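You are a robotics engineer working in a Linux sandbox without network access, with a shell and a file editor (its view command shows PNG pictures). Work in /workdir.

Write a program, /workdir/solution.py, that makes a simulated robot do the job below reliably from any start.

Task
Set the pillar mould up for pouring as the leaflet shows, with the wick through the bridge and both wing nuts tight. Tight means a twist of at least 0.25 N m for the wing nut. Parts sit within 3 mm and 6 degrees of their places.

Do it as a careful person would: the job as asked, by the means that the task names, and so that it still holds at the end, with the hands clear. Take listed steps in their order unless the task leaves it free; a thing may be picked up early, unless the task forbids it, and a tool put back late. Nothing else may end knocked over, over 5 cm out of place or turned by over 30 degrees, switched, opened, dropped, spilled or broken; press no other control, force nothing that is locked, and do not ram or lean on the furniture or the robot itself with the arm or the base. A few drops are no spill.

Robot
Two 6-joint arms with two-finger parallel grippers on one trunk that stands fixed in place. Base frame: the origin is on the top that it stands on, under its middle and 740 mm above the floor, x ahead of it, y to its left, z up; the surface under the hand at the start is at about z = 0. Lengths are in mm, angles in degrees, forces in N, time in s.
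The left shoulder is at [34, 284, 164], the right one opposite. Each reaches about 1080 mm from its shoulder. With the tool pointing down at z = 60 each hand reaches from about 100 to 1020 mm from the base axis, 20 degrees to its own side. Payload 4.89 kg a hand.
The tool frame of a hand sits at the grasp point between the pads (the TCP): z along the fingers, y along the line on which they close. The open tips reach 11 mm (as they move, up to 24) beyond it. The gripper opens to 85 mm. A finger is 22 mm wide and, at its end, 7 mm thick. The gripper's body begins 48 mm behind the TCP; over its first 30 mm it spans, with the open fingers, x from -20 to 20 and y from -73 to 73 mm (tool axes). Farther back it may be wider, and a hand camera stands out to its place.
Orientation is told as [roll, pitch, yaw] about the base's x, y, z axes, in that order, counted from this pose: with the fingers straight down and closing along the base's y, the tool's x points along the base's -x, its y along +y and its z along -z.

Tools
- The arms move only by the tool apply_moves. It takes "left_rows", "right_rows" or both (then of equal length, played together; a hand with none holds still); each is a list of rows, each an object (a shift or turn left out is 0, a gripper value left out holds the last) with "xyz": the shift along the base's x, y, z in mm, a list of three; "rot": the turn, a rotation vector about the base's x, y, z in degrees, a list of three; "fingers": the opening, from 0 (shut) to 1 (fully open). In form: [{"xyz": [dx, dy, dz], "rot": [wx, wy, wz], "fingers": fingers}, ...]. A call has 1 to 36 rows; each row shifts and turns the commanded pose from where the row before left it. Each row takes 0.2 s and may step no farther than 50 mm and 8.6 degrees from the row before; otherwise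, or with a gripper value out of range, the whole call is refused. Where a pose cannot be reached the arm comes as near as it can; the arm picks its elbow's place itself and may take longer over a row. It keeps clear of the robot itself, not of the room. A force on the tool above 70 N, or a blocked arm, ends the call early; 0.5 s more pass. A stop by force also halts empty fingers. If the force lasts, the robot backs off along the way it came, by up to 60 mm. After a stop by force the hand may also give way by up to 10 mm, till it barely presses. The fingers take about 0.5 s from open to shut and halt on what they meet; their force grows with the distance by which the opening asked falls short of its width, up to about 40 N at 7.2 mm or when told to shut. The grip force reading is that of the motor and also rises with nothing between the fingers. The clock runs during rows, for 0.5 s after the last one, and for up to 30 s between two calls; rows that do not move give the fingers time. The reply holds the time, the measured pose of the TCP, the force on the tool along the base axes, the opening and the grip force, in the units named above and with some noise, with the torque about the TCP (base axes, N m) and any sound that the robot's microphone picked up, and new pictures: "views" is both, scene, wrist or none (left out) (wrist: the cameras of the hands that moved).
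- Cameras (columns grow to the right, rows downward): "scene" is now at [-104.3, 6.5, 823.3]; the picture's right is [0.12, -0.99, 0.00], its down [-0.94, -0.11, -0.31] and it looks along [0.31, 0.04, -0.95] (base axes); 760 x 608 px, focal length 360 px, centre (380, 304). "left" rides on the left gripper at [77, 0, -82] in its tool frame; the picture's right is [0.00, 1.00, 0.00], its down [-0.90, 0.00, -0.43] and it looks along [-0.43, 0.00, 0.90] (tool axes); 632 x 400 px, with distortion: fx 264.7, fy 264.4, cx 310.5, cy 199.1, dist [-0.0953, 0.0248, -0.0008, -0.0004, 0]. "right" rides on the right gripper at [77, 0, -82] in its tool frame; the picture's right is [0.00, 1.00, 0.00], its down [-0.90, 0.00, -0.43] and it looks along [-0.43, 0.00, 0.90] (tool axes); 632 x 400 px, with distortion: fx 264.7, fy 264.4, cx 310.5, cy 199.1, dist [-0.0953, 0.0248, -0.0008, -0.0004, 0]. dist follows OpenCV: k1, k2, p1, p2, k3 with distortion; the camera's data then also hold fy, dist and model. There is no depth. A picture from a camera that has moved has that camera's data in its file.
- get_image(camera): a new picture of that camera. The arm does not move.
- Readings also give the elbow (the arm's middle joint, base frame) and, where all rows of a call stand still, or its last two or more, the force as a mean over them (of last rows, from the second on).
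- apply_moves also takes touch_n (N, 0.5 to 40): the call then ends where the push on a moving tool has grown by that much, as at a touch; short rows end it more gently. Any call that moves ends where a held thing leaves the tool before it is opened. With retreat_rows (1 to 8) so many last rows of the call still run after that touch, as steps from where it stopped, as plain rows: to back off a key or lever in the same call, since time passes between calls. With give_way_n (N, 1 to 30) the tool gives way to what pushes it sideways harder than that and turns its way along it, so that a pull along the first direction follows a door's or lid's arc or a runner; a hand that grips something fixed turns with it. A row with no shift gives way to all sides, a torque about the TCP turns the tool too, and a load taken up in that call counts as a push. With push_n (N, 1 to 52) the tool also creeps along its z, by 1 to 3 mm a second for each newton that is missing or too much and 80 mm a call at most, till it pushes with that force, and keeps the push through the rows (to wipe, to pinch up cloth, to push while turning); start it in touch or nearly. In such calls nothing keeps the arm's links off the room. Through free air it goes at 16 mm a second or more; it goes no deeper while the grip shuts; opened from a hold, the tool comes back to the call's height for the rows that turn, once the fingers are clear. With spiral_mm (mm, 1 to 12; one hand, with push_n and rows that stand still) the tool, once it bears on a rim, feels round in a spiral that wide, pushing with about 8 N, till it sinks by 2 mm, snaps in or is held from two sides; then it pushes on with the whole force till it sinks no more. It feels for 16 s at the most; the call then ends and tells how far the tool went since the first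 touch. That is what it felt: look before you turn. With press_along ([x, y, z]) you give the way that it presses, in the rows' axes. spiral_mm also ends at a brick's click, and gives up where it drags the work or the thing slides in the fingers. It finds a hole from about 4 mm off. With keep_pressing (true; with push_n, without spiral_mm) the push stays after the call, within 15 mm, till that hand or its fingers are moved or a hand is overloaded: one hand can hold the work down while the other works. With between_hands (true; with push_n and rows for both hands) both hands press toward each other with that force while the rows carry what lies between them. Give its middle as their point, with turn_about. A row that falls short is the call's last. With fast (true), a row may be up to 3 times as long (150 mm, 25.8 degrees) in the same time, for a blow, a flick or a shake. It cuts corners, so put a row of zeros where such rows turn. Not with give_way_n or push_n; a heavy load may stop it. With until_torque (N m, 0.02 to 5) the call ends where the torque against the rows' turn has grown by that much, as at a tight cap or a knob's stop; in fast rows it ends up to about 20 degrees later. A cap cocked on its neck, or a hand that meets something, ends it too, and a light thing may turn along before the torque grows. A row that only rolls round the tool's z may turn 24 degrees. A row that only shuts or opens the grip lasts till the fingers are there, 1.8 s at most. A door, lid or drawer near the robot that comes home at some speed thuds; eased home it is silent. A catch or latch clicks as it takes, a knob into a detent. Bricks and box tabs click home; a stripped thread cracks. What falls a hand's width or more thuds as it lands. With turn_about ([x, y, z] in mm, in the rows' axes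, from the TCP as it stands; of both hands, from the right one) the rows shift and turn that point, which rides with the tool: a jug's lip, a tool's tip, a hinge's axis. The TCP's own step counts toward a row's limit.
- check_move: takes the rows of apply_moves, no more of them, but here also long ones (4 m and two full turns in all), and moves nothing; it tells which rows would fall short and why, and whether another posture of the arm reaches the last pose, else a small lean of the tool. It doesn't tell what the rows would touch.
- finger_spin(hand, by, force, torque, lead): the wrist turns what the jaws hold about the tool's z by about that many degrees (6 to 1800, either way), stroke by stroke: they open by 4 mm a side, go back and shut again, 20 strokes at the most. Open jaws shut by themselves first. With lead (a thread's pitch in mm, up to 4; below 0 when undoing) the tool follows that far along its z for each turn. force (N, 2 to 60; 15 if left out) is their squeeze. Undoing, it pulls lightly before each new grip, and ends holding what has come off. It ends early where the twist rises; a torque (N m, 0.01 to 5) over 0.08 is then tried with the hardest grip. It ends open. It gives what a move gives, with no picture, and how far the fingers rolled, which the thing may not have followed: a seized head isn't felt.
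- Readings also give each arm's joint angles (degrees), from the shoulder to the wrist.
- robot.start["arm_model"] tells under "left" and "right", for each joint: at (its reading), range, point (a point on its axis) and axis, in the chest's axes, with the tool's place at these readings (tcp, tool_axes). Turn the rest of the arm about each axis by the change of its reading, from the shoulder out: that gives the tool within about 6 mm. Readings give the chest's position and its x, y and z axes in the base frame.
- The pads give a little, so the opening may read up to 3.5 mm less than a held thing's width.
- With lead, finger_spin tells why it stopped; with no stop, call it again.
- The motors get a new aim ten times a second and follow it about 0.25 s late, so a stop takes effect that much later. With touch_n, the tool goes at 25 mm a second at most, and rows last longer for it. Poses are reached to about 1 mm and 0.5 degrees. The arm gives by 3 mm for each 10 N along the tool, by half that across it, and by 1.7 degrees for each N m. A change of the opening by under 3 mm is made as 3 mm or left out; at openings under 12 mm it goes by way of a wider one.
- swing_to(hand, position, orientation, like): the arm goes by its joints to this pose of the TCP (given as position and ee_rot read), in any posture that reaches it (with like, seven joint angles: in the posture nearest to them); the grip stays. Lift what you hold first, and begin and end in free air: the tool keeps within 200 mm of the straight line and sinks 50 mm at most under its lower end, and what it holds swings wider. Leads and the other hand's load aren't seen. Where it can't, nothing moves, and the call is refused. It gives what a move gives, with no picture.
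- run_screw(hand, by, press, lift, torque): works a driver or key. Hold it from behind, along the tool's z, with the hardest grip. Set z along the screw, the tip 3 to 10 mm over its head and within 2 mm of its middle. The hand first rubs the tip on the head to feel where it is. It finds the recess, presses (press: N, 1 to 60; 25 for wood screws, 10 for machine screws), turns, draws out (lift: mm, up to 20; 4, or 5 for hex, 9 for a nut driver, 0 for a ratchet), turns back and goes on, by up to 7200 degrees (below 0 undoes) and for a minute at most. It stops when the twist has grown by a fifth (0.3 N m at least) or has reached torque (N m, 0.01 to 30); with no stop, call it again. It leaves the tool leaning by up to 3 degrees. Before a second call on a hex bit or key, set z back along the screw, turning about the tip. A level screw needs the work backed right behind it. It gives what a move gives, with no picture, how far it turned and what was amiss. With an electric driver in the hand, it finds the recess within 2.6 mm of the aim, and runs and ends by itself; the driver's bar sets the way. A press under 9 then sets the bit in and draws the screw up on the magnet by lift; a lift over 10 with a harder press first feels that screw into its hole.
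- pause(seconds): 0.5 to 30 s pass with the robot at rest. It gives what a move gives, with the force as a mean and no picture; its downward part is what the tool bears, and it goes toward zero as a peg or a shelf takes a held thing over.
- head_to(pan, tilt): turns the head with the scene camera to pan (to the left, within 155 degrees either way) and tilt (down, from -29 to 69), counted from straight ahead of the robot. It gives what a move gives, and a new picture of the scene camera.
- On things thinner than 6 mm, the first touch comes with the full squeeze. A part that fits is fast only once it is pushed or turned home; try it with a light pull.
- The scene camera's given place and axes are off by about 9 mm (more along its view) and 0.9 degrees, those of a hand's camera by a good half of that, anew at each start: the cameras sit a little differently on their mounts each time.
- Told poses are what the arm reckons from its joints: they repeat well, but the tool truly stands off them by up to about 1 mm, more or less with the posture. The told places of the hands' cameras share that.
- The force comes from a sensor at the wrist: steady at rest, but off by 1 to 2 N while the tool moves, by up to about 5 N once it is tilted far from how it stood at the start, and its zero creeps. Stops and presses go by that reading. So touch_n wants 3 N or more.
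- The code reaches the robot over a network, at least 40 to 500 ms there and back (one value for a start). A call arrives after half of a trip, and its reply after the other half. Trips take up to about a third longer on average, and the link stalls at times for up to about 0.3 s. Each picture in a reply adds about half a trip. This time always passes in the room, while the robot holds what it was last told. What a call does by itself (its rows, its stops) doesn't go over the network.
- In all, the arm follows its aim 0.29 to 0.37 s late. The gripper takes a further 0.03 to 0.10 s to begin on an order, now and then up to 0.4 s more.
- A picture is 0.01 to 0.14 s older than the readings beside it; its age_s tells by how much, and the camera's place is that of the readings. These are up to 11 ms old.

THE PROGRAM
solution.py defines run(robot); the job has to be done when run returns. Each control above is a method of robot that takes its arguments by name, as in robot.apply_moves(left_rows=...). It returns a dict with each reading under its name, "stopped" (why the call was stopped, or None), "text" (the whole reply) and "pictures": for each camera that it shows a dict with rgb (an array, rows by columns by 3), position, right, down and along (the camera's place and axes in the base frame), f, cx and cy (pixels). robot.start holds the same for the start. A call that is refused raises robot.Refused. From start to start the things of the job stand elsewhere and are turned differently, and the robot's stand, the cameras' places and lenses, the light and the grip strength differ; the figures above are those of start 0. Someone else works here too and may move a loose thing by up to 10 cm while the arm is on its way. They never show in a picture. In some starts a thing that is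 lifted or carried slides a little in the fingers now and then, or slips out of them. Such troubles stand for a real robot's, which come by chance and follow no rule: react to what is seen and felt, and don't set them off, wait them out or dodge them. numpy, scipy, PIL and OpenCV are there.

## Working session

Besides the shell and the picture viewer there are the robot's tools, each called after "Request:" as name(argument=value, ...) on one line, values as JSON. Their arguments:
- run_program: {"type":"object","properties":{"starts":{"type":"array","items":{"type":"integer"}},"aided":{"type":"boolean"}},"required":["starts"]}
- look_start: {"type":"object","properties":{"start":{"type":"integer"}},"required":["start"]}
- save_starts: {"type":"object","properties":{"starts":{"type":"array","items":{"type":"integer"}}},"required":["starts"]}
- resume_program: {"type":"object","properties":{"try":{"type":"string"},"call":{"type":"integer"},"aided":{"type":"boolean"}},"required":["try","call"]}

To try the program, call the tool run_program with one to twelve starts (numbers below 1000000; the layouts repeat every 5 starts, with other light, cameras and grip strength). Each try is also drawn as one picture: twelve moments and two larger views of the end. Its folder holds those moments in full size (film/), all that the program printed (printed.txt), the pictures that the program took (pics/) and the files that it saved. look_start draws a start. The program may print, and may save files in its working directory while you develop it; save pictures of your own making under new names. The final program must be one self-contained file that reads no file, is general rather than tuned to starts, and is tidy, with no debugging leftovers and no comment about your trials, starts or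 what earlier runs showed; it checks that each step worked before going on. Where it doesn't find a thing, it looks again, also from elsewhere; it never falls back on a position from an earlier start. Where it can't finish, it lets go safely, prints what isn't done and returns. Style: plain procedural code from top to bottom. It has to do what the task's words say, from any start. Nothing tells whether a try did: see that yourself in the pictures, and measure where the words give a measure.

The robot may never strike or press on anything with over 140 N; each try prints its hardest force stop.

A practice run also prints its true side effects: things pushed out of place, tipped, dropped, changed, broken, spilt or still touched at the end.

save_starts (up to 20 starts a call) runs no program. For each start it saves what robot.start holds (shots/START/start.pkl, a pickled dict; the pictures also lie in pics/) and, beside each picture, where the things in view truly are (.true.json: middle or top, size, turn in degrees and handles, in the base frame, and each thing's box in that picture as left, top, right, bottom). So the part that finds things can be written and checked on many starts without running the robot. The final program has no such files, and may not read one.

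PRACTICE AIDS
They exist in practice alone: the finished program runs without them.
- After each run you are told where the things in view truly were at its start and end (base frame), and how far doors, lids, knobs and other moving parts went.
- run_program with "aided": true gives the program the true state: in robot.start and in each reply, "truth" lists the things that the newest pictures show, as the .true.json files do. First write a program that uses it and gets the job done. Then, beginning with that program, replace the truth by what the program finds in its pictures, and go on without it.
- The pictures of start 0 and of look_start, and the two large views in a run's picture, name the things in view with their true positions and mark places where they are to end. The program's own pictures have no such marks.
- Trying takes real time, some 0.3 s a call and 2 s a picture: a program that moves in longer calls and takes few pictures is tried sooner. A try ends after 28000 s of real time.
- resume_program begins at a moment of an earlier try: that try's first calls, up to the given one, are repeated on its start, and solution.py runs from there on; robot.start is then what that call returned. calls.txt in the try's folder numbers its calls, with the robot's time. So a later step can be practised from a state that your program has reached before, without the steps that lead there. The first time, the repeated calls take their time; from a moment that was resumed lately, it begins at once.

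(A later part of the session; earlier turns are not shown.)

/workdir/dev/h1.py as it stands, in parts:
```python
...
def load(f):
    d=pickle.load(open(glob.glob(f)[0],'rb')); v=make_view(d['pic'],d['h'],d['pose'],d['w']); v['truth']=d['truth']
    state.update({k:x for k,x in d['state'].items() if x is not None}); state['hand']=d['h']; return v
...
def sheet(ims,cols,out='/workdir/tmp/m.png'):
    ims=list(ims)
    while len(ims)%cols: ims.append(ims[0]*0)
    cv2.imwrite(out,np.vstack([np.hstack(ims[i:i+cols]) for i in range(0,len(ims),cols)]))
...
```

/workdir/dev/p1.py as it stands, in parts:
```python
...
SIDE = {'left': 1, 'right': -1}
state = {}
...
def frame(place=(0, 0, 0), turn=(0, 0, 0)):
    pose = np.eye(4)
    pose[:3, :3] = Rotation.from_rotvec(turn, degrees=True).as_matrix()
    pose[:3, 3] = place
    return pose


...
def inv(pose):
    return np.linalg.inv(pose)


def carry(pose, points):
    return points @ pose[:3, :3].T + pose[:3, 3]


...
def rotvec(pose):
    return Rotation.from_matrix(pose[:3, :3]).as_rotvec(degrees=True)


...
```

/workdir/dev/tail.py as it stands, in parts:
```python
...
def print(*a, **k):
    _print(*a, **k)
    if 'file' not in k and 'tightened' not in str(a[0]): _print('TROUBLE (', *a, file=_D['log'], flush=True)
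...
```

```bash
cd /workdir/dev; cat > /tmp/t.py <<'E'
exec(open('h1.py').read())
for r in ('047_start111','047_start116','044_start101','047_start110','047_start107'):
    v=load(f'../runs/{r}/02[05]_*')
    print(r,{h:(state['bias'][h], state['eye'][h][:3,3], rotvec(state['eye'][h])) for h in SIDE})
ims=[]
for f in ('047_start111/056*','047_start111/057*','044_start101/05?_band_pick*'):
    fs=sorted(glob.glob('../runs/'+f)); v=load(fs[-2] if len(fs)>1 else fs[0]); ims.append(np.uint8(v['rgb'][60:330,130:490,::-1].clip(0,255)))
    print(fs[0], v['pose'][:3,3], (inv(v['pose'])@v['told'])[:3,3])
sheet([cv2.resize(i,None,fx=1.3,fy=1.3) for i in ims],3,'/tmp/a.png')
E
python /tmp/t.py
```

```text
047_start111 {'left': (array([-3.7, -0.8,  7.3]), array([  5.4,  -0.9, -19.7]), array([0.3, 0.3, 0.4])), 'right': (array([0.2, 0.6, 0.1]), array([3. , 1.4, 2.4]), array([0. , 0. , 0.2]))}
047_start116 {'left': (array([-0.4,  0.4,  0.2]), array([-2.1, -0.9,  4.5]), array([-0.5,  0.3, -0.1])), 'right': (array([ 0.1, -0.6,  0.5]), array([-0.7,  5.7, -5.7]), array([-0.4,  0.2, -0.1]))}
044_start101 {'left': (array([ 0.7, -0.3,  0. ]), array([-2.4, -5.4, -5.2]), array([-0.1, -0.2, -0.5])), 'right': (array([-0.6, -0.1,  0.1]), array([ 3. , -4.4,  0.9]), array([-0.6, -0.2,  0.3]))}
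047_start110 {'left': (array([-0.9,  0.5,  0.1]), array([-2.8, -4.7,  5.9]), array([-0.3,  0.1,  0.6])), 'right': (array([ 0.2, -0. ,  0.4]), array([-4.1,  5.7,  1.1]), array([-0.2,  0.5,  0.3]))}
047_start107 {'left': (array([ 0.8, -0.1, -0.3]), array([-4.1, -1.5, -7.3]), array([-0.4,  0.1,  0.1])), 'right': (array([-0.9,  0.2,  0.1]), array([ 3.7, -0.9, -1.1]), array([-0.4,  0.1,  0.2]))}
../runs/047_start111/056_band_pick.pkl [ 105.6 -184.2   37.4] [-71.7  -3.1  81.8]
../runs/047_start111/057_band_pick.pkl [ 106.2 -184.4   41.6] [-71.8  -3.1  82.2]
../runs/044_start101/052_band_pick.pkl [ 103.9 -183.5   36.5] [-76.5   0.2  81.8]
```

View /tmp/a.png

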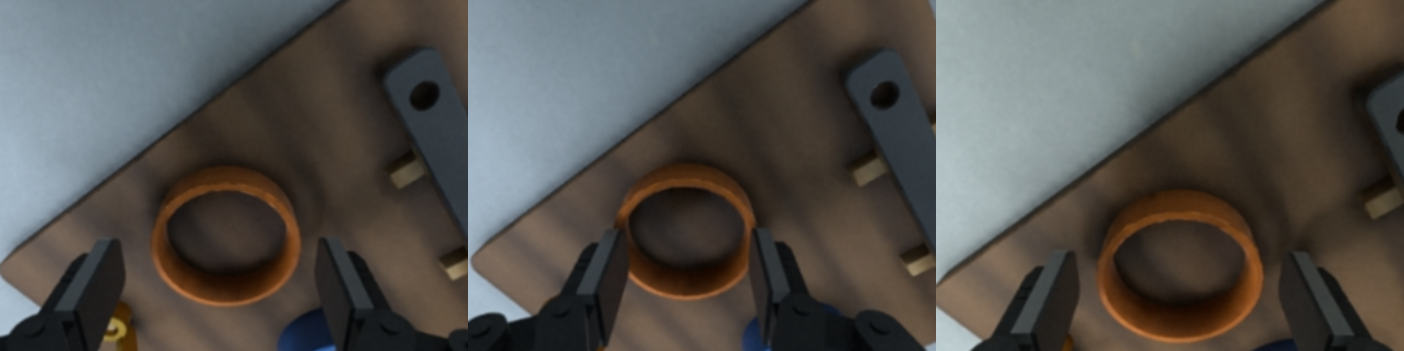

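Request:
save_starts(starts=[111,121,122,123,124,125,126,127,128,129,130,131,132,133,134,135,136,137,138,139])

```text
shots/111: start.pkl, pics/000_scene.true.json, pics/000_right.true.json, pics/000_left.true.json
shots/121: start.pkl, pics/000_scene.true.json, pics/000_right.true.json, pics/000_left.true.json
shots/122: start.pkl, pics/000_scene.true.json, pics/000_right.true.json, pics/000_left.true.json
shots/123: start.pkl, pics/000_scene.true.json, pics/000_right.true.json, pics/000_left.true.json
shots/124: start.pkl, pics/000_scene.true.json, pics/000_right.true.json, pics/000_left.true.json
shots/125: start.pkl, pics/000_scene.true.json, pics/000_right.true.json, pics/000_left.true.json
shots/126: start.pkl, pics/000_scene.true.json, pics/000_right.true.json, pics/000_left.true.json
shots/127: start.pkl, pics/000_scene.true.json, pics/000_right.true.json, pics/000_left.true.json
shots/128: start.pkl, pics/000_scene.true.json, pics/000_right.true.json, pics/000_left.true.json
shots/129: start.pkl, pics/000_scene.true.json, pics/000_right.true.json, pics/000_left.true.json
shots/130: start.pkl, pics/000_scene.true.json, pics/000_right.true.json, pics/000_left.true.json
shots/131: start.pkl, pics/000_scene.true.json, pics/000_right.true.json, pics/000_left.true.json
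shots/132: start.pkl, pics/000_scene.true.json, pics/000_right.true.json, pics/000_left.true.json
shots/133: start.pkl, pics/000_scene.true.json, pics/000_right.true.json, pics/000_left.true.json
shots/134: start.pkl, pics/000_scene.true.json, pics/000_right.true.json, pics/000_left.true.json
shots/135: start.pkl, pics/000_scene.true.json, pics/000_right.true.json, pics/000_left.true.json
shots/136: start.pkl, pics/000_scene.true.json, pics/000_right.true.json, pics/000_left.true.json
shots/137: start.pkl, pics/000_scene.true.json, pics/000_right.true.json, pics/000_left.true.json
shots/138: start.pkl, pics/000_scene.true.json, pics/000_right.true.json, pics/000_left.true.json
shots/139: start.pkl, pics/000_scene.true.json, pics/000_right.true.json, pics/000_left.true.json
```

```bash
cd /workdir/dev; cat > /tmp/t.py <<'E'
exec(open('h1.py').read())
for f in sorted(glob.glob('../shots/*/start.pkl'),key=lambda f:int(f.split('/')[-2])):
    s=pickle.load(open(f,'rb')); o=[]
    for h in SIDE:
        T=frame(s[h+'_position'],Rotation.from_euler('xyz',s[h+'_ee_rot'],degrees=True).as_rotvec(degrees=True)); p=s['pictures'][h]
        o.append('%s rot %s cam %s along %s arm %s'%(h[0],np.array(s[h+'_ee_rot']),carry(inv(T),np.array(p['position'])),np.round(np.array(p['along'])@T[:3,:3]*100),np.array(s['arm_model'][h]['tcp'])+s['chest position']-T[:3,3]))
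    n=int(f.split('/')[-2])
    if n>100 or n<3: print(n,*o)
E
python /tmp/t.py
```

```text
0 l rot [0. 0. 0.] cam [-77.8   0.3  81.8] along [ 43.   0. -90.] arm [-0.2  0.   0. ] r rot [0. 0. 0.] cam [-76.2  -0.4  81.5] along [ 43.   0. -90.] arm [-0.1 -0.3 -0.1]
1 l rot [0.  0.  0.1] cam [-77.4   0.4  81.9] along [ 43.  -0. -90.] arm [-0.2 -0.2  0.1] r rot [0. 0. 0.] cam [-76.7  -0.6  81.5] along [ 43.   0. -90.] arm [-0.2 -0.2  0. ]
2 l rot [-0.1  0.   0. ] cam [-77.7  -0.3  81.8] along [ 43.   0. -90.] arm [0.1 0.1 0.1] r rot [0. 0. 0.] cam [-76.1   0.1  81.6] along [ 43.   0. -90.] arm [0.3 0.2 0.1]
111 l rot [0. 0. 0.] cam [-73.3   0.8  74.5] along [ 43.   0. -90.] arm [ 0.1  0.1 -0.3] r rot [0. 0. 0.] cam [-77.2  -0.6  81.7] along [ 43.   0. -90.] arm [-0.1  0.1 -0.1]
121 l rot [-0.1 -0.1  0. ] cam [-77.3  -0.4  81.7] along [ 43.  -0. -90.] arm [-0.2  0.3  0.2] r rot [0. 0. 0.] cam [-76.6   0.3  81.6] along [ 43.  -0. -90.] arm [0.  0.1 0.2]
122 l rot [0. 0. 0.] cam [-77.5   0.8  81.7] along [ 43.  -0. -90.] arm [-0.1  0.  -0.1] r rot [0. 0. 0.] cam [-76.3  -0.6  81.7] along [ 43.  -0. -90.] arm [0.  0.2 0.1]
123 l rot [ 0.  -0.1  0. ] cam [-76.3   0.1  81.9] along [ 43.  -0. -90.] arm [ 0.  -0.2  0. ] r rot [0. 0. 0.] cam [-77.2   0.3  81.4] along [ 43.  -0. -90.] arm [ 0.  -0.1 -0.1]
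124 l rot [0. 0. 0.] cam [-77.2   0.8  82. ] along [ 43.  -0. -90.] arm [ 0.3 -0.1  0.2] r rot [0.1 0.1 0. ] cam [-76.6  -0.8  81.7] along [ 43.  -0. -90.] arm [ 0.2 -0.1  0. ]
125 l rot [0.  0.  0.1] cam [-77.6  -0.4  81.7] along [ 43.  -0. -90.] arm [0.1 0.  0. ] r rot [0. 0. 0.] cam [-76.6   0.3  81.4] along [ 43.   0. -90.] arm [-0.1  0.  -0.1]
126 l rot [0. 0. 0.] cam [-76.8   0.7  81.5] along [ 43.  -0. -90.] arm [-0.2  0.2  0. ] r rot [0. 0. 0.] cam [-77.1  -0.6  81.5] along [ 43.  -0. -90.] arm [-0.   0.1  0. ]
127 l rot [0. 0. 0.] cam [-77.    0.9  82.2] along [ 43.  -0. -90.] arm [ 0.  -0.1  0.1] r rot [0. 0. 0.] cam [-76.8  -0.8  81.9] along [ 43.  -0. -90.] arm [ 0.   0.  -0.1]
128 l rot [ 0.2 -0.1  0. ] cam [-77.7   0.5  82.2] along [ 43.  -0. -90.] arm [ 0.  -0.1  0.1] r rot [0. 0. 0.] cam [-76.8  -0.8  81.5] along [ 43.   0. -90.] arm [-0.1 -0.2  0. ]
129 l rot [0. 0. 0.] cam [-76.9   0.6  81.6] along [ 43.   0. -90.] arm [ 0.2 -0.   0. ] r rot [0. 0. 0.] cam [-77.3  -0.6  81.6] along [ 43.  -0. -90.] arm [0.  0.  0.1]
130 l rot [ 0.  -0.1  0. ] cam [-75.8   0.   81.9] along [ 43.  -0. -90.] arm [ 0.  -0.2  0. ] r rot [0.1 0.  0.1] cam [-77.7  -0.   81.4] along [ 43.  -0. -90.] arm [ 0.  -0.2 -0.1]
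131 l rot [0. 0. 0.] cam [-77.1  -1.   82.1] along [ 43.  -0. -90.] arm [-0.  -0.3  0.2] r rot [ 0.  -0.1  0. ] cam [-76.2   0.5  81.7] along [ 43.  -0. -90.] arm [ 0.1 -0.1  0.1]
132 l rot [ 0.  -0.1  0. ] cam [-76.   -0.1  81.7] along [ 43.  -0. -90.] arm [ 0.   0.1 -0.1] r rot [0. 0. 0.] cam [-77.6   0.4  81.4] along [ 43.  -0. -90.] arm [-0.2  0.   0.1]
133 l rot [0. 0. 0.] cam [-77.9   0.3  81.9] along [ 43.  -0. -90.] arm [0.  0.2 0.2] r rot [0. 0. 0.] cam [-76.2  -0.2  81.5] along [ 43.  -0. -90.] arm [0.1 0.  0.3]
134 l rot [0. 0. 0.] cam [-77.5  -0.5  81.9] along [ 43.  -0. -90.] arm [-0.1  0.2 -0.2] r rot [ 0.  -0.1  0.1] cam [-76.4   0.3  81.4] along [ 43.  -0. -90.] arm [-0.1  0.  -0.2]
135 l rot [0. 0. 0.] cam [-76.5  -0.7  81.8] along [ 43.  -0. -90.] arm [0.  0.1 0.1] r rot [0.  0.1 0. ] cam [-77.3   0.5  81.7] along [ 43.   0. -90.] arm [0.  0.1 0. ]
136 l rot [0.  0.  0.1] cam [-77.4   0.2  81.6] along [ 43.   0. -90.] arm [ 0.2 -0.1  0.1] r rot [0. 0. 0.] cam [-76.3  -0.6  82. ] along [ 43.   0. -90.] arm [ 0.1 -0.2  0.4]
137 l rot [0. 0. 0.] cam [-76.4   0.5  82. ] along [ 43.  -0. -90.] arm [-0.1  0.1  0.3] r rot [0. 0. 0.] cam [-77.4  -0.1  81.5] along [ 43.  -0. -90.] arm [0.1 0.2 0.1]
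138 l rot [0. 0. 0.] cam [-76.7  -0.5  81.7] along [ 43.   0. -90.] arm [0.2 0.1 0. ] r rot [0. 0. 0.] cam [-76.9   0.6  81.4] along [ 43.   0. -90.] arm [0.1 0.  0.2]
139 l rot [0. 0. 0.] cam [-77.6   0.2  81.8] along [ 43.   0. -90.] arm [0.1 0.1 0.1] r rot [-0.1  0.  -0.1] cam [-76.5  -0.5  81.5] along [ 43.   0. -90.] arm [0.  0.  0.1]
```

```bash
cd /workdir; wc -l dev/p1.py dev/p2.py; cat dev/p1.py | head -420
```

```text
  504 dev/p1.py
  822 dev/p2.py
 1326 total
"""Sets the pillar mould up for pouring: seal, wick, two shells, band, collar, bridge, two wing nuts.

A pose is a 4 x 4 matrix in the base frame (mm, degrees). A part's frame sits at the middle of its foot.
A hand's frame sits at the TCP and lies like the base frame while the fingers point down and close along y.
"""
from collections import Counter
from contextlib import suppress
from functools import partial
from itertools import product

import cv2
import numpy as np
from scipy import ndimage
from scipy.optimize import least_squares
from scipy.sparse import csr_matrix
from scipy.sparse.csgraph import dijkstra
from scipy.spatial.transform import Rotation

SIDE = {'left': 1, 'right': -1}
state = {}


# ---------------------------------------------------------------- frames

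def frame(place=(0, 0, 0), turn=(0, 0, 0)):
    pose = np.eye(4)
    pose[:3, :3] = Rotation.from_rotvec(turn, degrees=True).as_matrix()
    pose[:3, 3] = place
    return pose


def spot(x, y, z, yaw=0.0):
    return frame((x, y, z), (0, 0, yaw))


def inv(pose):
    return np.linalg.inv(pose)


def carry(pose, points):
    return points @ pose[:3, :3].T + pose[:3, 3]


def heading(pose):
    return np.degrees(np.arctan2(-pose[0, 1], pose[1, 1]))


def rotvec(pose):
    return Rotation.from_matrix(pose[:3, :3]).as_rotvec(degrees=True)


def apart(a, b):
    return np.linalg.norm(a[:2, 3] - b[:2, 3])


def wrap(angle, span=360):
    return (angle + span / 2) % span - span / 2


# ---------------------------------------------------------------- shapes
# An edge point is a row: place, tangent, normal of the wall beside it, and when it shows as an edge.

TOP, FOOT, RIM, FLANK = range(4)


def arc(radius, z, mode, wall=1, x=0, span=(0, 360), n=48):
    a = np.radians(span[0] + (np.arange(n) + 0.5) / n * (span[1] - span[0]))
    c, s, o = np.cos(a), np.sin(a), np.zeros(n)
    return np.c_[x + radius * c, radius * s, o + z, -s, c, o, wall * c, wall * s, o, o + mode]


def straight(start, end, normal, mode, n):
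    d = np.subtract(end, start)
    return np.array([[*(start + d * (i + 0.5) / n), *(d / np.linalg.norm(d)), *normal, mode] for i in range(n)])


def oblong(a, b, z, corner, mode):
    return np.vstack([straight((corner - a, s * b, z), (a - corner, s * b, z), (0, s, 0), mode, 30) for s in (1, -1)]
                     + [straight((s * a, corner - b, z), (s * a, b - corner, z), (s, 0, 0), mode, 30 * b // a + 2)
                        for s in (1, -1)])


def flanks(radius, low, high, n, span=(0, 360)):
    return np.vstack([straight((radius * c, radius * s, low), (radius * c, radius * s, high), (c, s, 0), FLANK, n)
                      for c, s in arc(1, 0, RIM, span=span, n=round((span[1] - span[0]) / 10))[:, :2]])


def drum(radius, low, high, x=0, span=(0, 360)):
    return np.vstack([arc(radius, z, TOP, 1, x, span, 16)[:, :3] for z in (low, high)])


def brick(xs, ys, zs):
    return np.array([(x, y, z) for x in xs for y in ys for z in zs], float)


def shape(edges, paint, colour, bulk, hides=(), yaws=(0,), floors=(12, 0), leeway=(0.13, 0.18, 0.8), enough=0.5):
    """paint: points that show the colour; bulk: convex lumps that make up the part; hides: those that hide its edges."""
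    return {'edges': np.vstack(edges), 'paint': paint[:, :3], 'colour': colour, 'bulk': list(bulk),
            'hides': list(hides), 'yaws': yaws, 'floors': floors, 'leeway': leeway, 'enough': enough,
            'rests': [frame()], 'faintest': 0.08}


POST_X = 56
HALF = (-88, 88)
POSTS = [drum(r, low, high, x) for x in (POST_X, -POST_X) for r, low, high in ((7.5, 12, 121), (4, 121, 142))]
WING = ((8, 2), (14, 6), (18.5, 14), (16.5, 20.5), (10.5, 20), (8.3, 12))
PLATE = oblong(78, 46, 12, 10, TOP)
SHAPES = {
    'stand': shape([PLATE, arc(29.4, 24.5, RIM, -1)]
                   + [arc(r, z, RIM, 1, x, n=n) for x in (POST_X, -POST_X) for r, z, n in ((7.5, 121, 24), (3, 142, 12))],
                   brick((-66, -40, 40, 66), (-38, -22, 22, 38), [12]), (-0.24, -0.12, -0.55),
                   POSTS + [brick((-78, 0, 78), (-46, 46), (0, 12)), drum(33, 12, 25)], POSTS, range(-180, 0, 4), [0],
                   enough=0.33),
    'seal': shape([arc(20.5, 20.6, RIM), arc(12.3, 20.6, RIM, -1, n=32), arc(27.4, 2.5, RIM)],
                  arc(16.5, 20.6, RIM, n=12), (0.52, 0.19, -0.2),
                  [drum(21.5, 3, 21), drum(27.3, 0, 3)], [drum(20.7, 3, 15)]),
    'wick': shape([arc(10, 0.5, RIM, n=24), flanks(1.5, 20, 105, 14)],
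                  np.vstack([arc(6, 0.5, RIM, n=8)[:, :3], brick([0], [0], (40, 60, 80, 100))]), (0.02, -0.02, -0.1),
                  [drum(10, 0, 2), drum(1.5, 2, 107)]),
    'shell': shape([arc(21.9, 89.6, RIM, -1, span=HALF, n=28), arc(25, 88.5, RIM, span=HALF, n=28),
                    arc(27.3, 43.5, FOOT, span=HALF, n=24)]
                   + [straight((0, s * 25, 48), (0, s * 25, 88), (0, s, 0), FOOT, 10) for s in (1, -1)]
                   + [straight((0, s * 22.4, 89), (0, s * 24.6, 89), (-1, 0, 0), RIM, 2) for s in (1, -1)],
                   arc(23.4, 89.6, RIM, span=HALF, n=16), (0.03, 0.0, -0.15),
                   [drum(25, 44, 90, span=(-96, 96)), drum(27.3, 0, 44, span=(-96, 96))], yaws=range(-180, 180, 10)),
    'band': shape([arc(29, 15.6, TOP), arc(29.1, 0, FOOT), arc(25.4, 14.8, TOP, -1), arc(25.3, 1.2, FOOT, -1)],
                  arc(27.2, 15.6, RIM, n=24), (0.5, -0.55, -0.35), [drum(29, 0, 16)], leeway=(0.15, 0.22, 1.0), enough=0.45),
    'collar': shape([arc(29, 21.5, TOP), arc(29.1, 0, FOOT), arc(26.2, 21.5, TOP, -1), arc(21.9, 8, FOOT, -1)],
                    arc(27.2, 21.5, RIM, n=24), (-0.32, 0.36, -0.35), [drum(29, 0, 22)], leeway=(0.2, 0.2, 1.0)),
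    'bridge': shape([oblong(70, 9, 7.4, 4, TOP), oblong(70, 9, 0, 4, FOOT), arc(2.4, 7.8, RIM, -1, n=8)]
                    + [arc(4.6, 7.8, RIM, -1, x, n=12) for x in (POST_X, -POST_X)],
                    brick((-65, -45, -25, -10, 10, 25, 45, 65), (-4, 4), [7.4]), (0.0, 0.03, -0.85),
                    [brick(range(-70, 71, 14), (-9, 9), (0, 8))], yaws=range(-180, 0, 4), floors=(20, 12, 0),
                    leeway=(0.13, 0.18, 0.45), enough=0.55),
    'nut': shape([arc(r, z, mode, wall, span=(a + 25, a + 155), n=10) for a in (0, 180)
                  for r, z, mode, wall in ((7.8, 11, TOP, 1), (7.9, 0, FOOT, 1), (4.3, 11, RIM, -1))]
                 + [straight((s * a[0], t * 1.9, a[1]), (s * b[0], t * 1.9, b[1]), (0, t, 0), RIM, 4)
                    for s in (1, -1) for t in (1, -1) for a, b in (((8.5, 12.5), (10, 18.5)), ((10.5, 19.5), (16, 20)))],
                 np.vstack([arc(6, 11, RIM, n=8)[:, :3], brick((-15, -13, -11, 11, 13, 15), [0], [20])]), (0.2, -0.68, -0.3),
                 [drum(8, 0, 11), brick((-18.5, 18.5), (-2, 2), (8, 21))], yaws=range(-180, 0, 10),
                 leeway=(0.15, 0.27, 1.2), enough=0.33),
}


def any_way_up(kind, profile, paint, turns, step, edges=(), span=(0, 360)):
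    """The shape of a part as it shows from any side, with its profile of radii and heights turned through the span.

    turns: the ways that it may come to rest; step: that of the yaws to try.
    """
    model, sides = SHAPES[kind], list(zip(profile, profile[1:] + profile[:1]))
    edges = [*edges, *(arc(r, z, RIM, span=span, n=8 + int(r * np.ptp(span) / 300)) for r, z in profile if r > 3),
             *(flanks(r, low, high, int(high - low) // 4, span) for (r, low), (_, high) in sides if high > low + 5)]
    if span == HALF:
        edges += [straight((0, s * a[0], a[1]), (0, s * b[0], b[1]), (-1, 0, 0), RIM, 1 + abs(b[1] - a[1]) // 5)
                  for a, b in sides for s in (1, -1)]
    solid = np.zeros((480, 160), np.float32)
    if profile:
        cv2.fillPoly(solid, [np.int32(4 * np.add(profile, (0, 1)))], 1)
    corners, rests = np.vstack(model['bulk']), []
    middle = (corners.min(axis=0) + corners.max(axis=0)) / 2
    for turn in [(0, 0, 0), *turns]:
        rest = frame(turn=turn) @ frame(-middle)
        rest[2, 3] -= carry(rest, corners)[:, 2].min()
        rests += [rest, spot(0, 0, 0, 180) @ rest]
    return dict(model, edges=np.vstack(edges), paint=paint[:, :3], hides=[], yaws=range(0, 180, step), rests=rests, faintest=0.03,
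                middle=middle, solid=cv2.erode(solid, np.ones((5, 5))), from_x=0 if span == HALF else -99)


def pitches(*angles):
    return [(0, angle, 0) for angle in angles]


SHAPES.update({
    'fallen seal': any_way_up('seal', [(0, 0), (27.3, 0), (27.3, 3), (21, 3), (20.5, 20.6), (12.3, 20.6), (12.3, 17), (0, 17)],
                              arc(17, 10, RIM, n=12), pitches(20, 45, 72, 110, 155, 180), 15),
    'fallen wick': any_way_up('wick', [(1.5, 0), (1.5, 107), (0, 107), (0, 0)], brick([0], [0], range(10, 105, 8)),
                              pitches(25, 55, 80, 90, 100), 3, [arc(10, 0.5, RIM, n=24)]),
    'fallen shell': any_way_up('shell', [(21.9, 0), (27.3, 0), (27.3, 44), (25, 44), (25, 90), (21.9, 90)],
                               np.vstack([arc(23.4, z, RIM, span=(-70, 70), n=5) for z in (15, 45, 75)]),
                               pitches(-98, -90, -80, -20, 20, 80, 91, 100), 5, span=HALF),
    'fallen band': any_way_up('band', [(25.4, 0), (29, 0), (29, 16), (25.4, 16)],
                              arc(27.2, 8, RIM, n=24), pitches(18, 40, 65, 90), 15),
    'fallen collar': any_way_up('collar', [(25.3, 0), (29, 0), (29, 22), (26.2, 22), (21.9, 8), (25.3, 8)],
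                                arc(27.2, 11, RIM, n=24), pitches(18, 40, 65, 90), 15),
    'fallen bridge': any_way_up('bridge', [], brick(range(-45, 46, 18), (-4, 4), [4]),
                                pitches(8, 20, 40, 60) + [(25, 0, 0)], 4, [SHAPES['bridge']['edges']]),
    'fallen nut': any_way_up('nut', [(4, 0), (7.9, 0), (7.9, 11), (4, 11)],
                             np.vstack([brick((-13, 13), [0], (10, 13, 16)), brick((-4, 4), (-5, 5), [5])]),
                             [(35, 0, 0), (75, 0, 0), (100, 0, 0), (0, 30, 0)], 10,
                             [straight((s * a[0], 0, a[1]), (s * b[0], 0, b[1]), (0, 1, 0), RIM, 5)
                              for s in (1, -1) for a, b in zip(WING, WING[1:])]),
})


def bulk(kind, pose):
    return [carry(pose, lump) for lump in SHAPES[kind]['bulk']]


def height(lumps):
    return max(lump[:, 2].max() for lump in lumps)


def depth(lumps):
    return min(lump[:, 2].min() for lump in lumps)


def tip_reach(opening):
    return np.interp(opening, [0, 17, 43, 58, 85], [23.7, 24.1, 21.9, 19.0, 10.8])


def finger_lumps(opening):
    y, tip = opening / 2, -tip_reach(opening)
    lumps = [brick((-38, 20), (-45, 45), (58, 80))]
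    for s in (1, -1):
        lumps += [brick((-11, 11), (s * y, s * (y + 8)), (tip, tip + 38)),
                  np.vstack([brick((-9, 9), (s * (y + 7), s * (y + 14)), [tip + 4]),
                             brick((-15, 15), (s * y, s * (y + 20)), [tip + 38])]),
                  np.vstack([brick((-20, 20), (s * (y - 2), s * (y + 32)), [tip + 38]),
                             brick((-20, 20), (s * 2, s * 76), [70])])]
    return lumps


def hand_lumps(opening):
    return finger_lumps(opening) + [brick((-102, 54), (-30, 30), (80, 120))]


# ---------------------------------------------------------------- pictures

def make_view(picture, hand, pose, opening):
    lens = np.array([[picture['f'], 0, picture['cx']], [0, picture['fy'], picture['cy']], [0, 0, 1]])
    rgb = cv2.undistort(np.asarray(picture['rgb'], np.float32), lens, np.array(picture['dist'], float))
    axes = Rotation.from_matrix(np.array([picture['right'], picture['down'], picture['along']]).T)
    return {'rgb': cv2.GaussianBlur(rgb, (0, 0), 0.6), 'lens': lens, 'hand': hand, 'pose': pose, 'opening': opening,
            'told': frame(picture['position'], axes.as_rotvec(degrees=True))}


def camera(view):
    return view['told'] @ state['eye'][view['hand']]


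def project(view, points, seat=None):
    q = carry(inv(camera(view) if seat is None else seat), points)
    return q[:, :2] / np.maximum(q[:, 2:], 1) * view['lens'].diagonal()[:2] + view['lens'][:2, 2]


def sample(image, pixels):
    pixels = np.float32(pixels)
    return cv2.remap(image, pixels[..., 0], pixels[..., 1], cv2.INTER_LINEAR)


def hue(rgb):
    """Red and blue against green, and brightness, all as logarithms."""
    c = np.log(rgb + 8)
    return np.stack([c[..., 0] - c[..., 1], c[..., 2] - c[..., 1], c.mean(axis=-1)], axis=-1)


def white_of(view):
    colours = hue(view['rgb'][::4, ::4]).reshape(-1, 3)
    pale = (colours[:, 2] > np.median(colours[:, 2])) & (np.hypot(colours[:, 0], colours[:, 1]) < 0.25)
    return np.median(colours[pale], axis=0) if pale.any() else np.array([0, 0, 5.0])


def likeness(kind, rgb, hand):
    off = (hue(rgb) - state['white'][hand] - SHAPES[kind]['colour']) / SHAPES[kind]['leeway']
    return np.exp(-0.5 * np.sum(off ** 2, axis=-1))


def skyline(view, lumps):
    """For each pixel, the height of the tallest thing in the way there."""
    tops = np.full(view['rgb'].shape[:2], 1e4, np.float32)
    tops[3:-3, 3:-3] = -1e4
    lumps = [(lump[:, 2].max(), lump) for lump in lumps]
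    lumps += [(1e4, carry(view['pose'], lump)) for lump in finger_lumps(view['opening'])]
    for top, lump in sorted(lumps, key=lambda pair: pair[0]):
        hull = cv2.convexHull(np.int32(np.clip(project(view, lump), -3000, 3000).round()))
        cv2.polylines(cv2.fillConvexPoly(tops, hull, float(top)), [hull], True, float(top), 3)
    return tops


def unhidden(view, tops, points):
    at = np.clip(np.int32(project(view, points) + 0.5), 0, np.array(tops.shape[::-1]) - 1)
    return tops[at[:, 1], at[:, 0]] < points[:, 2] + 2


def showing(kind, edges, toward):
    """Which of the edges show to an eye that lies in these directions from them."""
    model, toward = SHAPES[kind], toward / np.linalg.norm(toward, axis=-1, keepdims=True)
    facing, above, mode = np.sum(edges[:, 6:9] * toward, axis=-1), toward[..., 2] > 0, edges[:, 9]
    shows = ((mode == RIM) | (mode == TOP) & ((facing < 0.001) == above) | (mode == FOOT) & ((facing > 0.03) == above)
             | (mode == FLANK) & (abs(facing) < 0.087 * np.linalg.norm(toward[..., :2], axis=-1)))
    if 'solid' in model and shows.any():
        x, y, z = np.moveaxis((edges[:, :3] + np.arange(1, 90, 1.5)[:, None, None] * toward)[:, shows], 2, 0)
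        inside = (sample(model['solid'], 4 * np.dstack([np.hypot(x, y), z + 1])) > 0.5) & (x > model['from_x'])
        shows[shows] = ~inside.any(axis=0)
    return shows


def find_edges(view, pixels, normals, reach):
    """The picture's edge points within reach of the pixels, along the normals, and whether each is a clear one."""
    steps = np.arange(-reach - 1.5, reach + 1.6, 0.25)
    profile = sample(view['rgb'], pixels[:, None] + steps[:, None] * normals[:, None])
    slope = cv2.GaussianBlur(np.linalg.norm(profile[:, 6:] - profile[:, :-6], axis=2), (9, 1), 1.5)
    steps, middle = steps[4:-4], slope[:, 1:-1]
    peaks = np.where((middle >= slope[:, :-2]) & (middle > slope[:, 2:]), middle, 0)
    row, i = np.arange(len(pixels)), np.argmax(np.sqrt(peaks) * np.exp(-0.5 * (steps / reach) ** 2), axis=1)
    before, peak, after = slope[row, i], peaks[row, i], slope[row, i + 2]
    shift = np.clip(0.5 * (before - after) / np.minimum(before - 2 * peak + after, -1e-6), -1, 1)
    found = pixels + (steps[i] + 0.25 * shift)[:, None] * normals
    side = normals[:, ::-1] * (1, -1)
    ends = sample(view['rgb'], np.stack([found + side, found - side], axis=1))
    return found, peak > np.maximum(5, 1.5 * np.linalg.norm(ends[:, 0] - ends[:, 1], axis=1))


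def trace(kind, edges, pose, view, tops, reach):
    """Seeks the edges of a part at this pose in the view.

    Gives the rows that were clearly found, their pixels and normals, and how many rows ought to have shown.
    """
    seen = showing(kind, edges, (inv(pose) @ camera(view))[:3, 3] - edges[:, :3])
    seen = edges[seen & unhidden(view, tops, carry(pose, edges[:, :3]))]
    if not len(seen):
        return seen, np.zeros((0, 2)), np.zeros((0, 2)), 0
    pixels = project(view, carry(pose, seen[:, :3]))
    along = project(view, carry(pose, seen[:, :3] + 0.2 * seen[:, 3:6])) - pixels
    normals = along[:, ::-1] * (1, -1) / (np.linalg.norm(along, axis=1, keepdims=True) + 1e-9)
    found, clear = find_edges(view, pixels, normals, reach)
    return seen[clear], found[clear], normals[clear], len(seen)


def cover(kind, pose, view, others=()):
    return skyline(view, [carry(pose, lump) for lump in SHAPES[kind]['hides']] + list(others))


def outline(kind, pose, view):
    """The shape's edges, each moved to where this view shows it: the part as it looks in the grip."""
    edges, found, _, _ = trace(kind, SHAPES[kind]['edges'], pose, view, cover(kind, pose, view), 3)
    seat = inv(pose) @ camera(view)
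    depth = carry(inv(seat), edges[:, :3])[:, 2:]
    edges[:, :3] = carry(seat, np.c_[found, np.ones(len(found))] @ inv(view['lens']).T * depth)
    edges[:, 9] = RIM
    return edges


def fit(kind, guess, views, spread, others=(), pivot=None, reaches=(4, 2.5, 1.5), eye_spread=(0,) * 6, edges=None):
    """Shifts and turns the guess about the pivot, by about spread, till the shape's edges lie on those of the views.

    With eye_spread the camera's seat on the hand is fitted too. Gives the pose and a merit from 0 to 1:
    the share of the edges that were found, times how well the colour matches.
    """
    hand = views[0]['hand']
    edges = SHAPES[kind]['edges'] if edges is None else edges
    pivot = frame(guess[:3, 3]) if pivot is None else pivot
    scale, eye = np.r_[spread, eye_spread].astype(float), state['eye'][hand]

    def unpack(x):
        d = scale.copy()
        d[scale > 0] *= x
        return pivot @ frame(d[:3], d[3:6]) @ inv(pivot) @ guess, eye @ frame(d[6:9], d[9:])

    def misses(x):
        pose, seat = unpack(x)
        return np.concatenate([np.sum((project(view, carry(pose, rows[:, :3]), view['told'] @ seat) - found) * normals, axis=1)
                               for view, (rows, found, normals, _) in zip(views, marks)])

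    def cost(x):
        r = misses(x) / (0.25 * reach)
        return np.r_[np.sign(r) * np.sqrt(np.log1p(r * r)), x]

    x, pose = np.zeros(np.count_nonzero(scale)), guess
    for reach in reaches:
        covers = [cover(kind, pose, view, others) for view in views]
        marks = [trace(kind, edges, pose, view, tops, reach) for view, tops in zip(views, covers)]
        if sum(len(mark[0]) for mark in marks) < 8:
            return guess, 0.0
        x = least_squares(cost, x, max_nfev=20).x
        pose, state['eye'][hand] = unpack(x)
    paint = carry(pose, SHAPES[kind]['paint'])
    colours = np.concatenate([likeness(kind, sample(view['rgb'], project(view, paint)[None])[0], hand) for view in views])
    in_sight = np.concatenate([unhidden(view, tops, paint) for view, tops in zip(views, covers)])
    share = np.sum(abs(misses(x)) < 0.8) / sum(mark[3] for mark in marks)
    return pose, share * np.sqrt(colours[in_sight].mean() if in_sight.any() else np.percentile(colours, 80))


CELL = 1.5
MARGIN = 60


def plan_view(kind, views, corner, size, z):
    """The views laid onto the level z: the direction of their edges (doubled, as cosine and sine) and the colour's match.

    Where a view tells what has changed, the rest counts for little.
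    """
    sums, gate = np.zeros((4, size[1], size[0]), np.float32), 1
    for view in views:
        grid = np.array([[CELL, 0, corner[0]], [0, CELL, corner[1]], [0, 0, z], [0, 0, 1]])
        lay = partial(cv2.warpPerspective, M=view['lens'] @ inv(camera(view))[:3] @ grid, dsize=size,
                      flags=cv2.INTER_LINEAR | cv2.WARP_INVERSE_MAP)
        flat = lay(view['rgb'])
        gx, gy = (cv2.Sobel(np.log(flat + 20), -1, *order, scale=1 / 8) for order in ((1, 0), (0, 1)))
        xx, yy, xy = (cv2.GaussianBlur(np.sum(a * b, axis=2), (0, 0), 0.6) for a, b in ((gx, gx), (gy, gy), (gx, gy)))
        strength = xx + yy + 0.002
        valid = cv2.erode(np.float32(lay(np.float32(skyline(view, []) < 0)) > 0.99), np.ones((3, 3)))
        sums += valid * np.array([(xx - yy) / strength, 2 * xy / strength, likeness(kind, flat, view['hand']), valid])
        if 'changed' in view:
            gate = lay(view['changed'])
    return gate * sums[:3] / np.maximum(sums[3], 1)


def candidates(kind, views, low, high, floor, most):
    """The likeliest poses, for each way that it may rest, of a part on this floor with its middle between two corners."""
    model, maps, poses = SHAPES[kind], {}, []
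    nx, ny = np.int32(np.subtract(high, low) / CELL)
    corner, size = np.subtract(low, MARGIN * CELL), (nx + 2 * MARGIN, ny + 2 * MARGIN)

    def under(point):
        level = round(point[2] / 3)
        if level not in maps:
            maps[level] = plan_view(kind, views, corner, size, floor + 3 * level)
        i, j = np.int32(np.round(point[:2] / CELL)) + MARGIN
        return maps[level][:, j:j + ny, i:i + nx]
```

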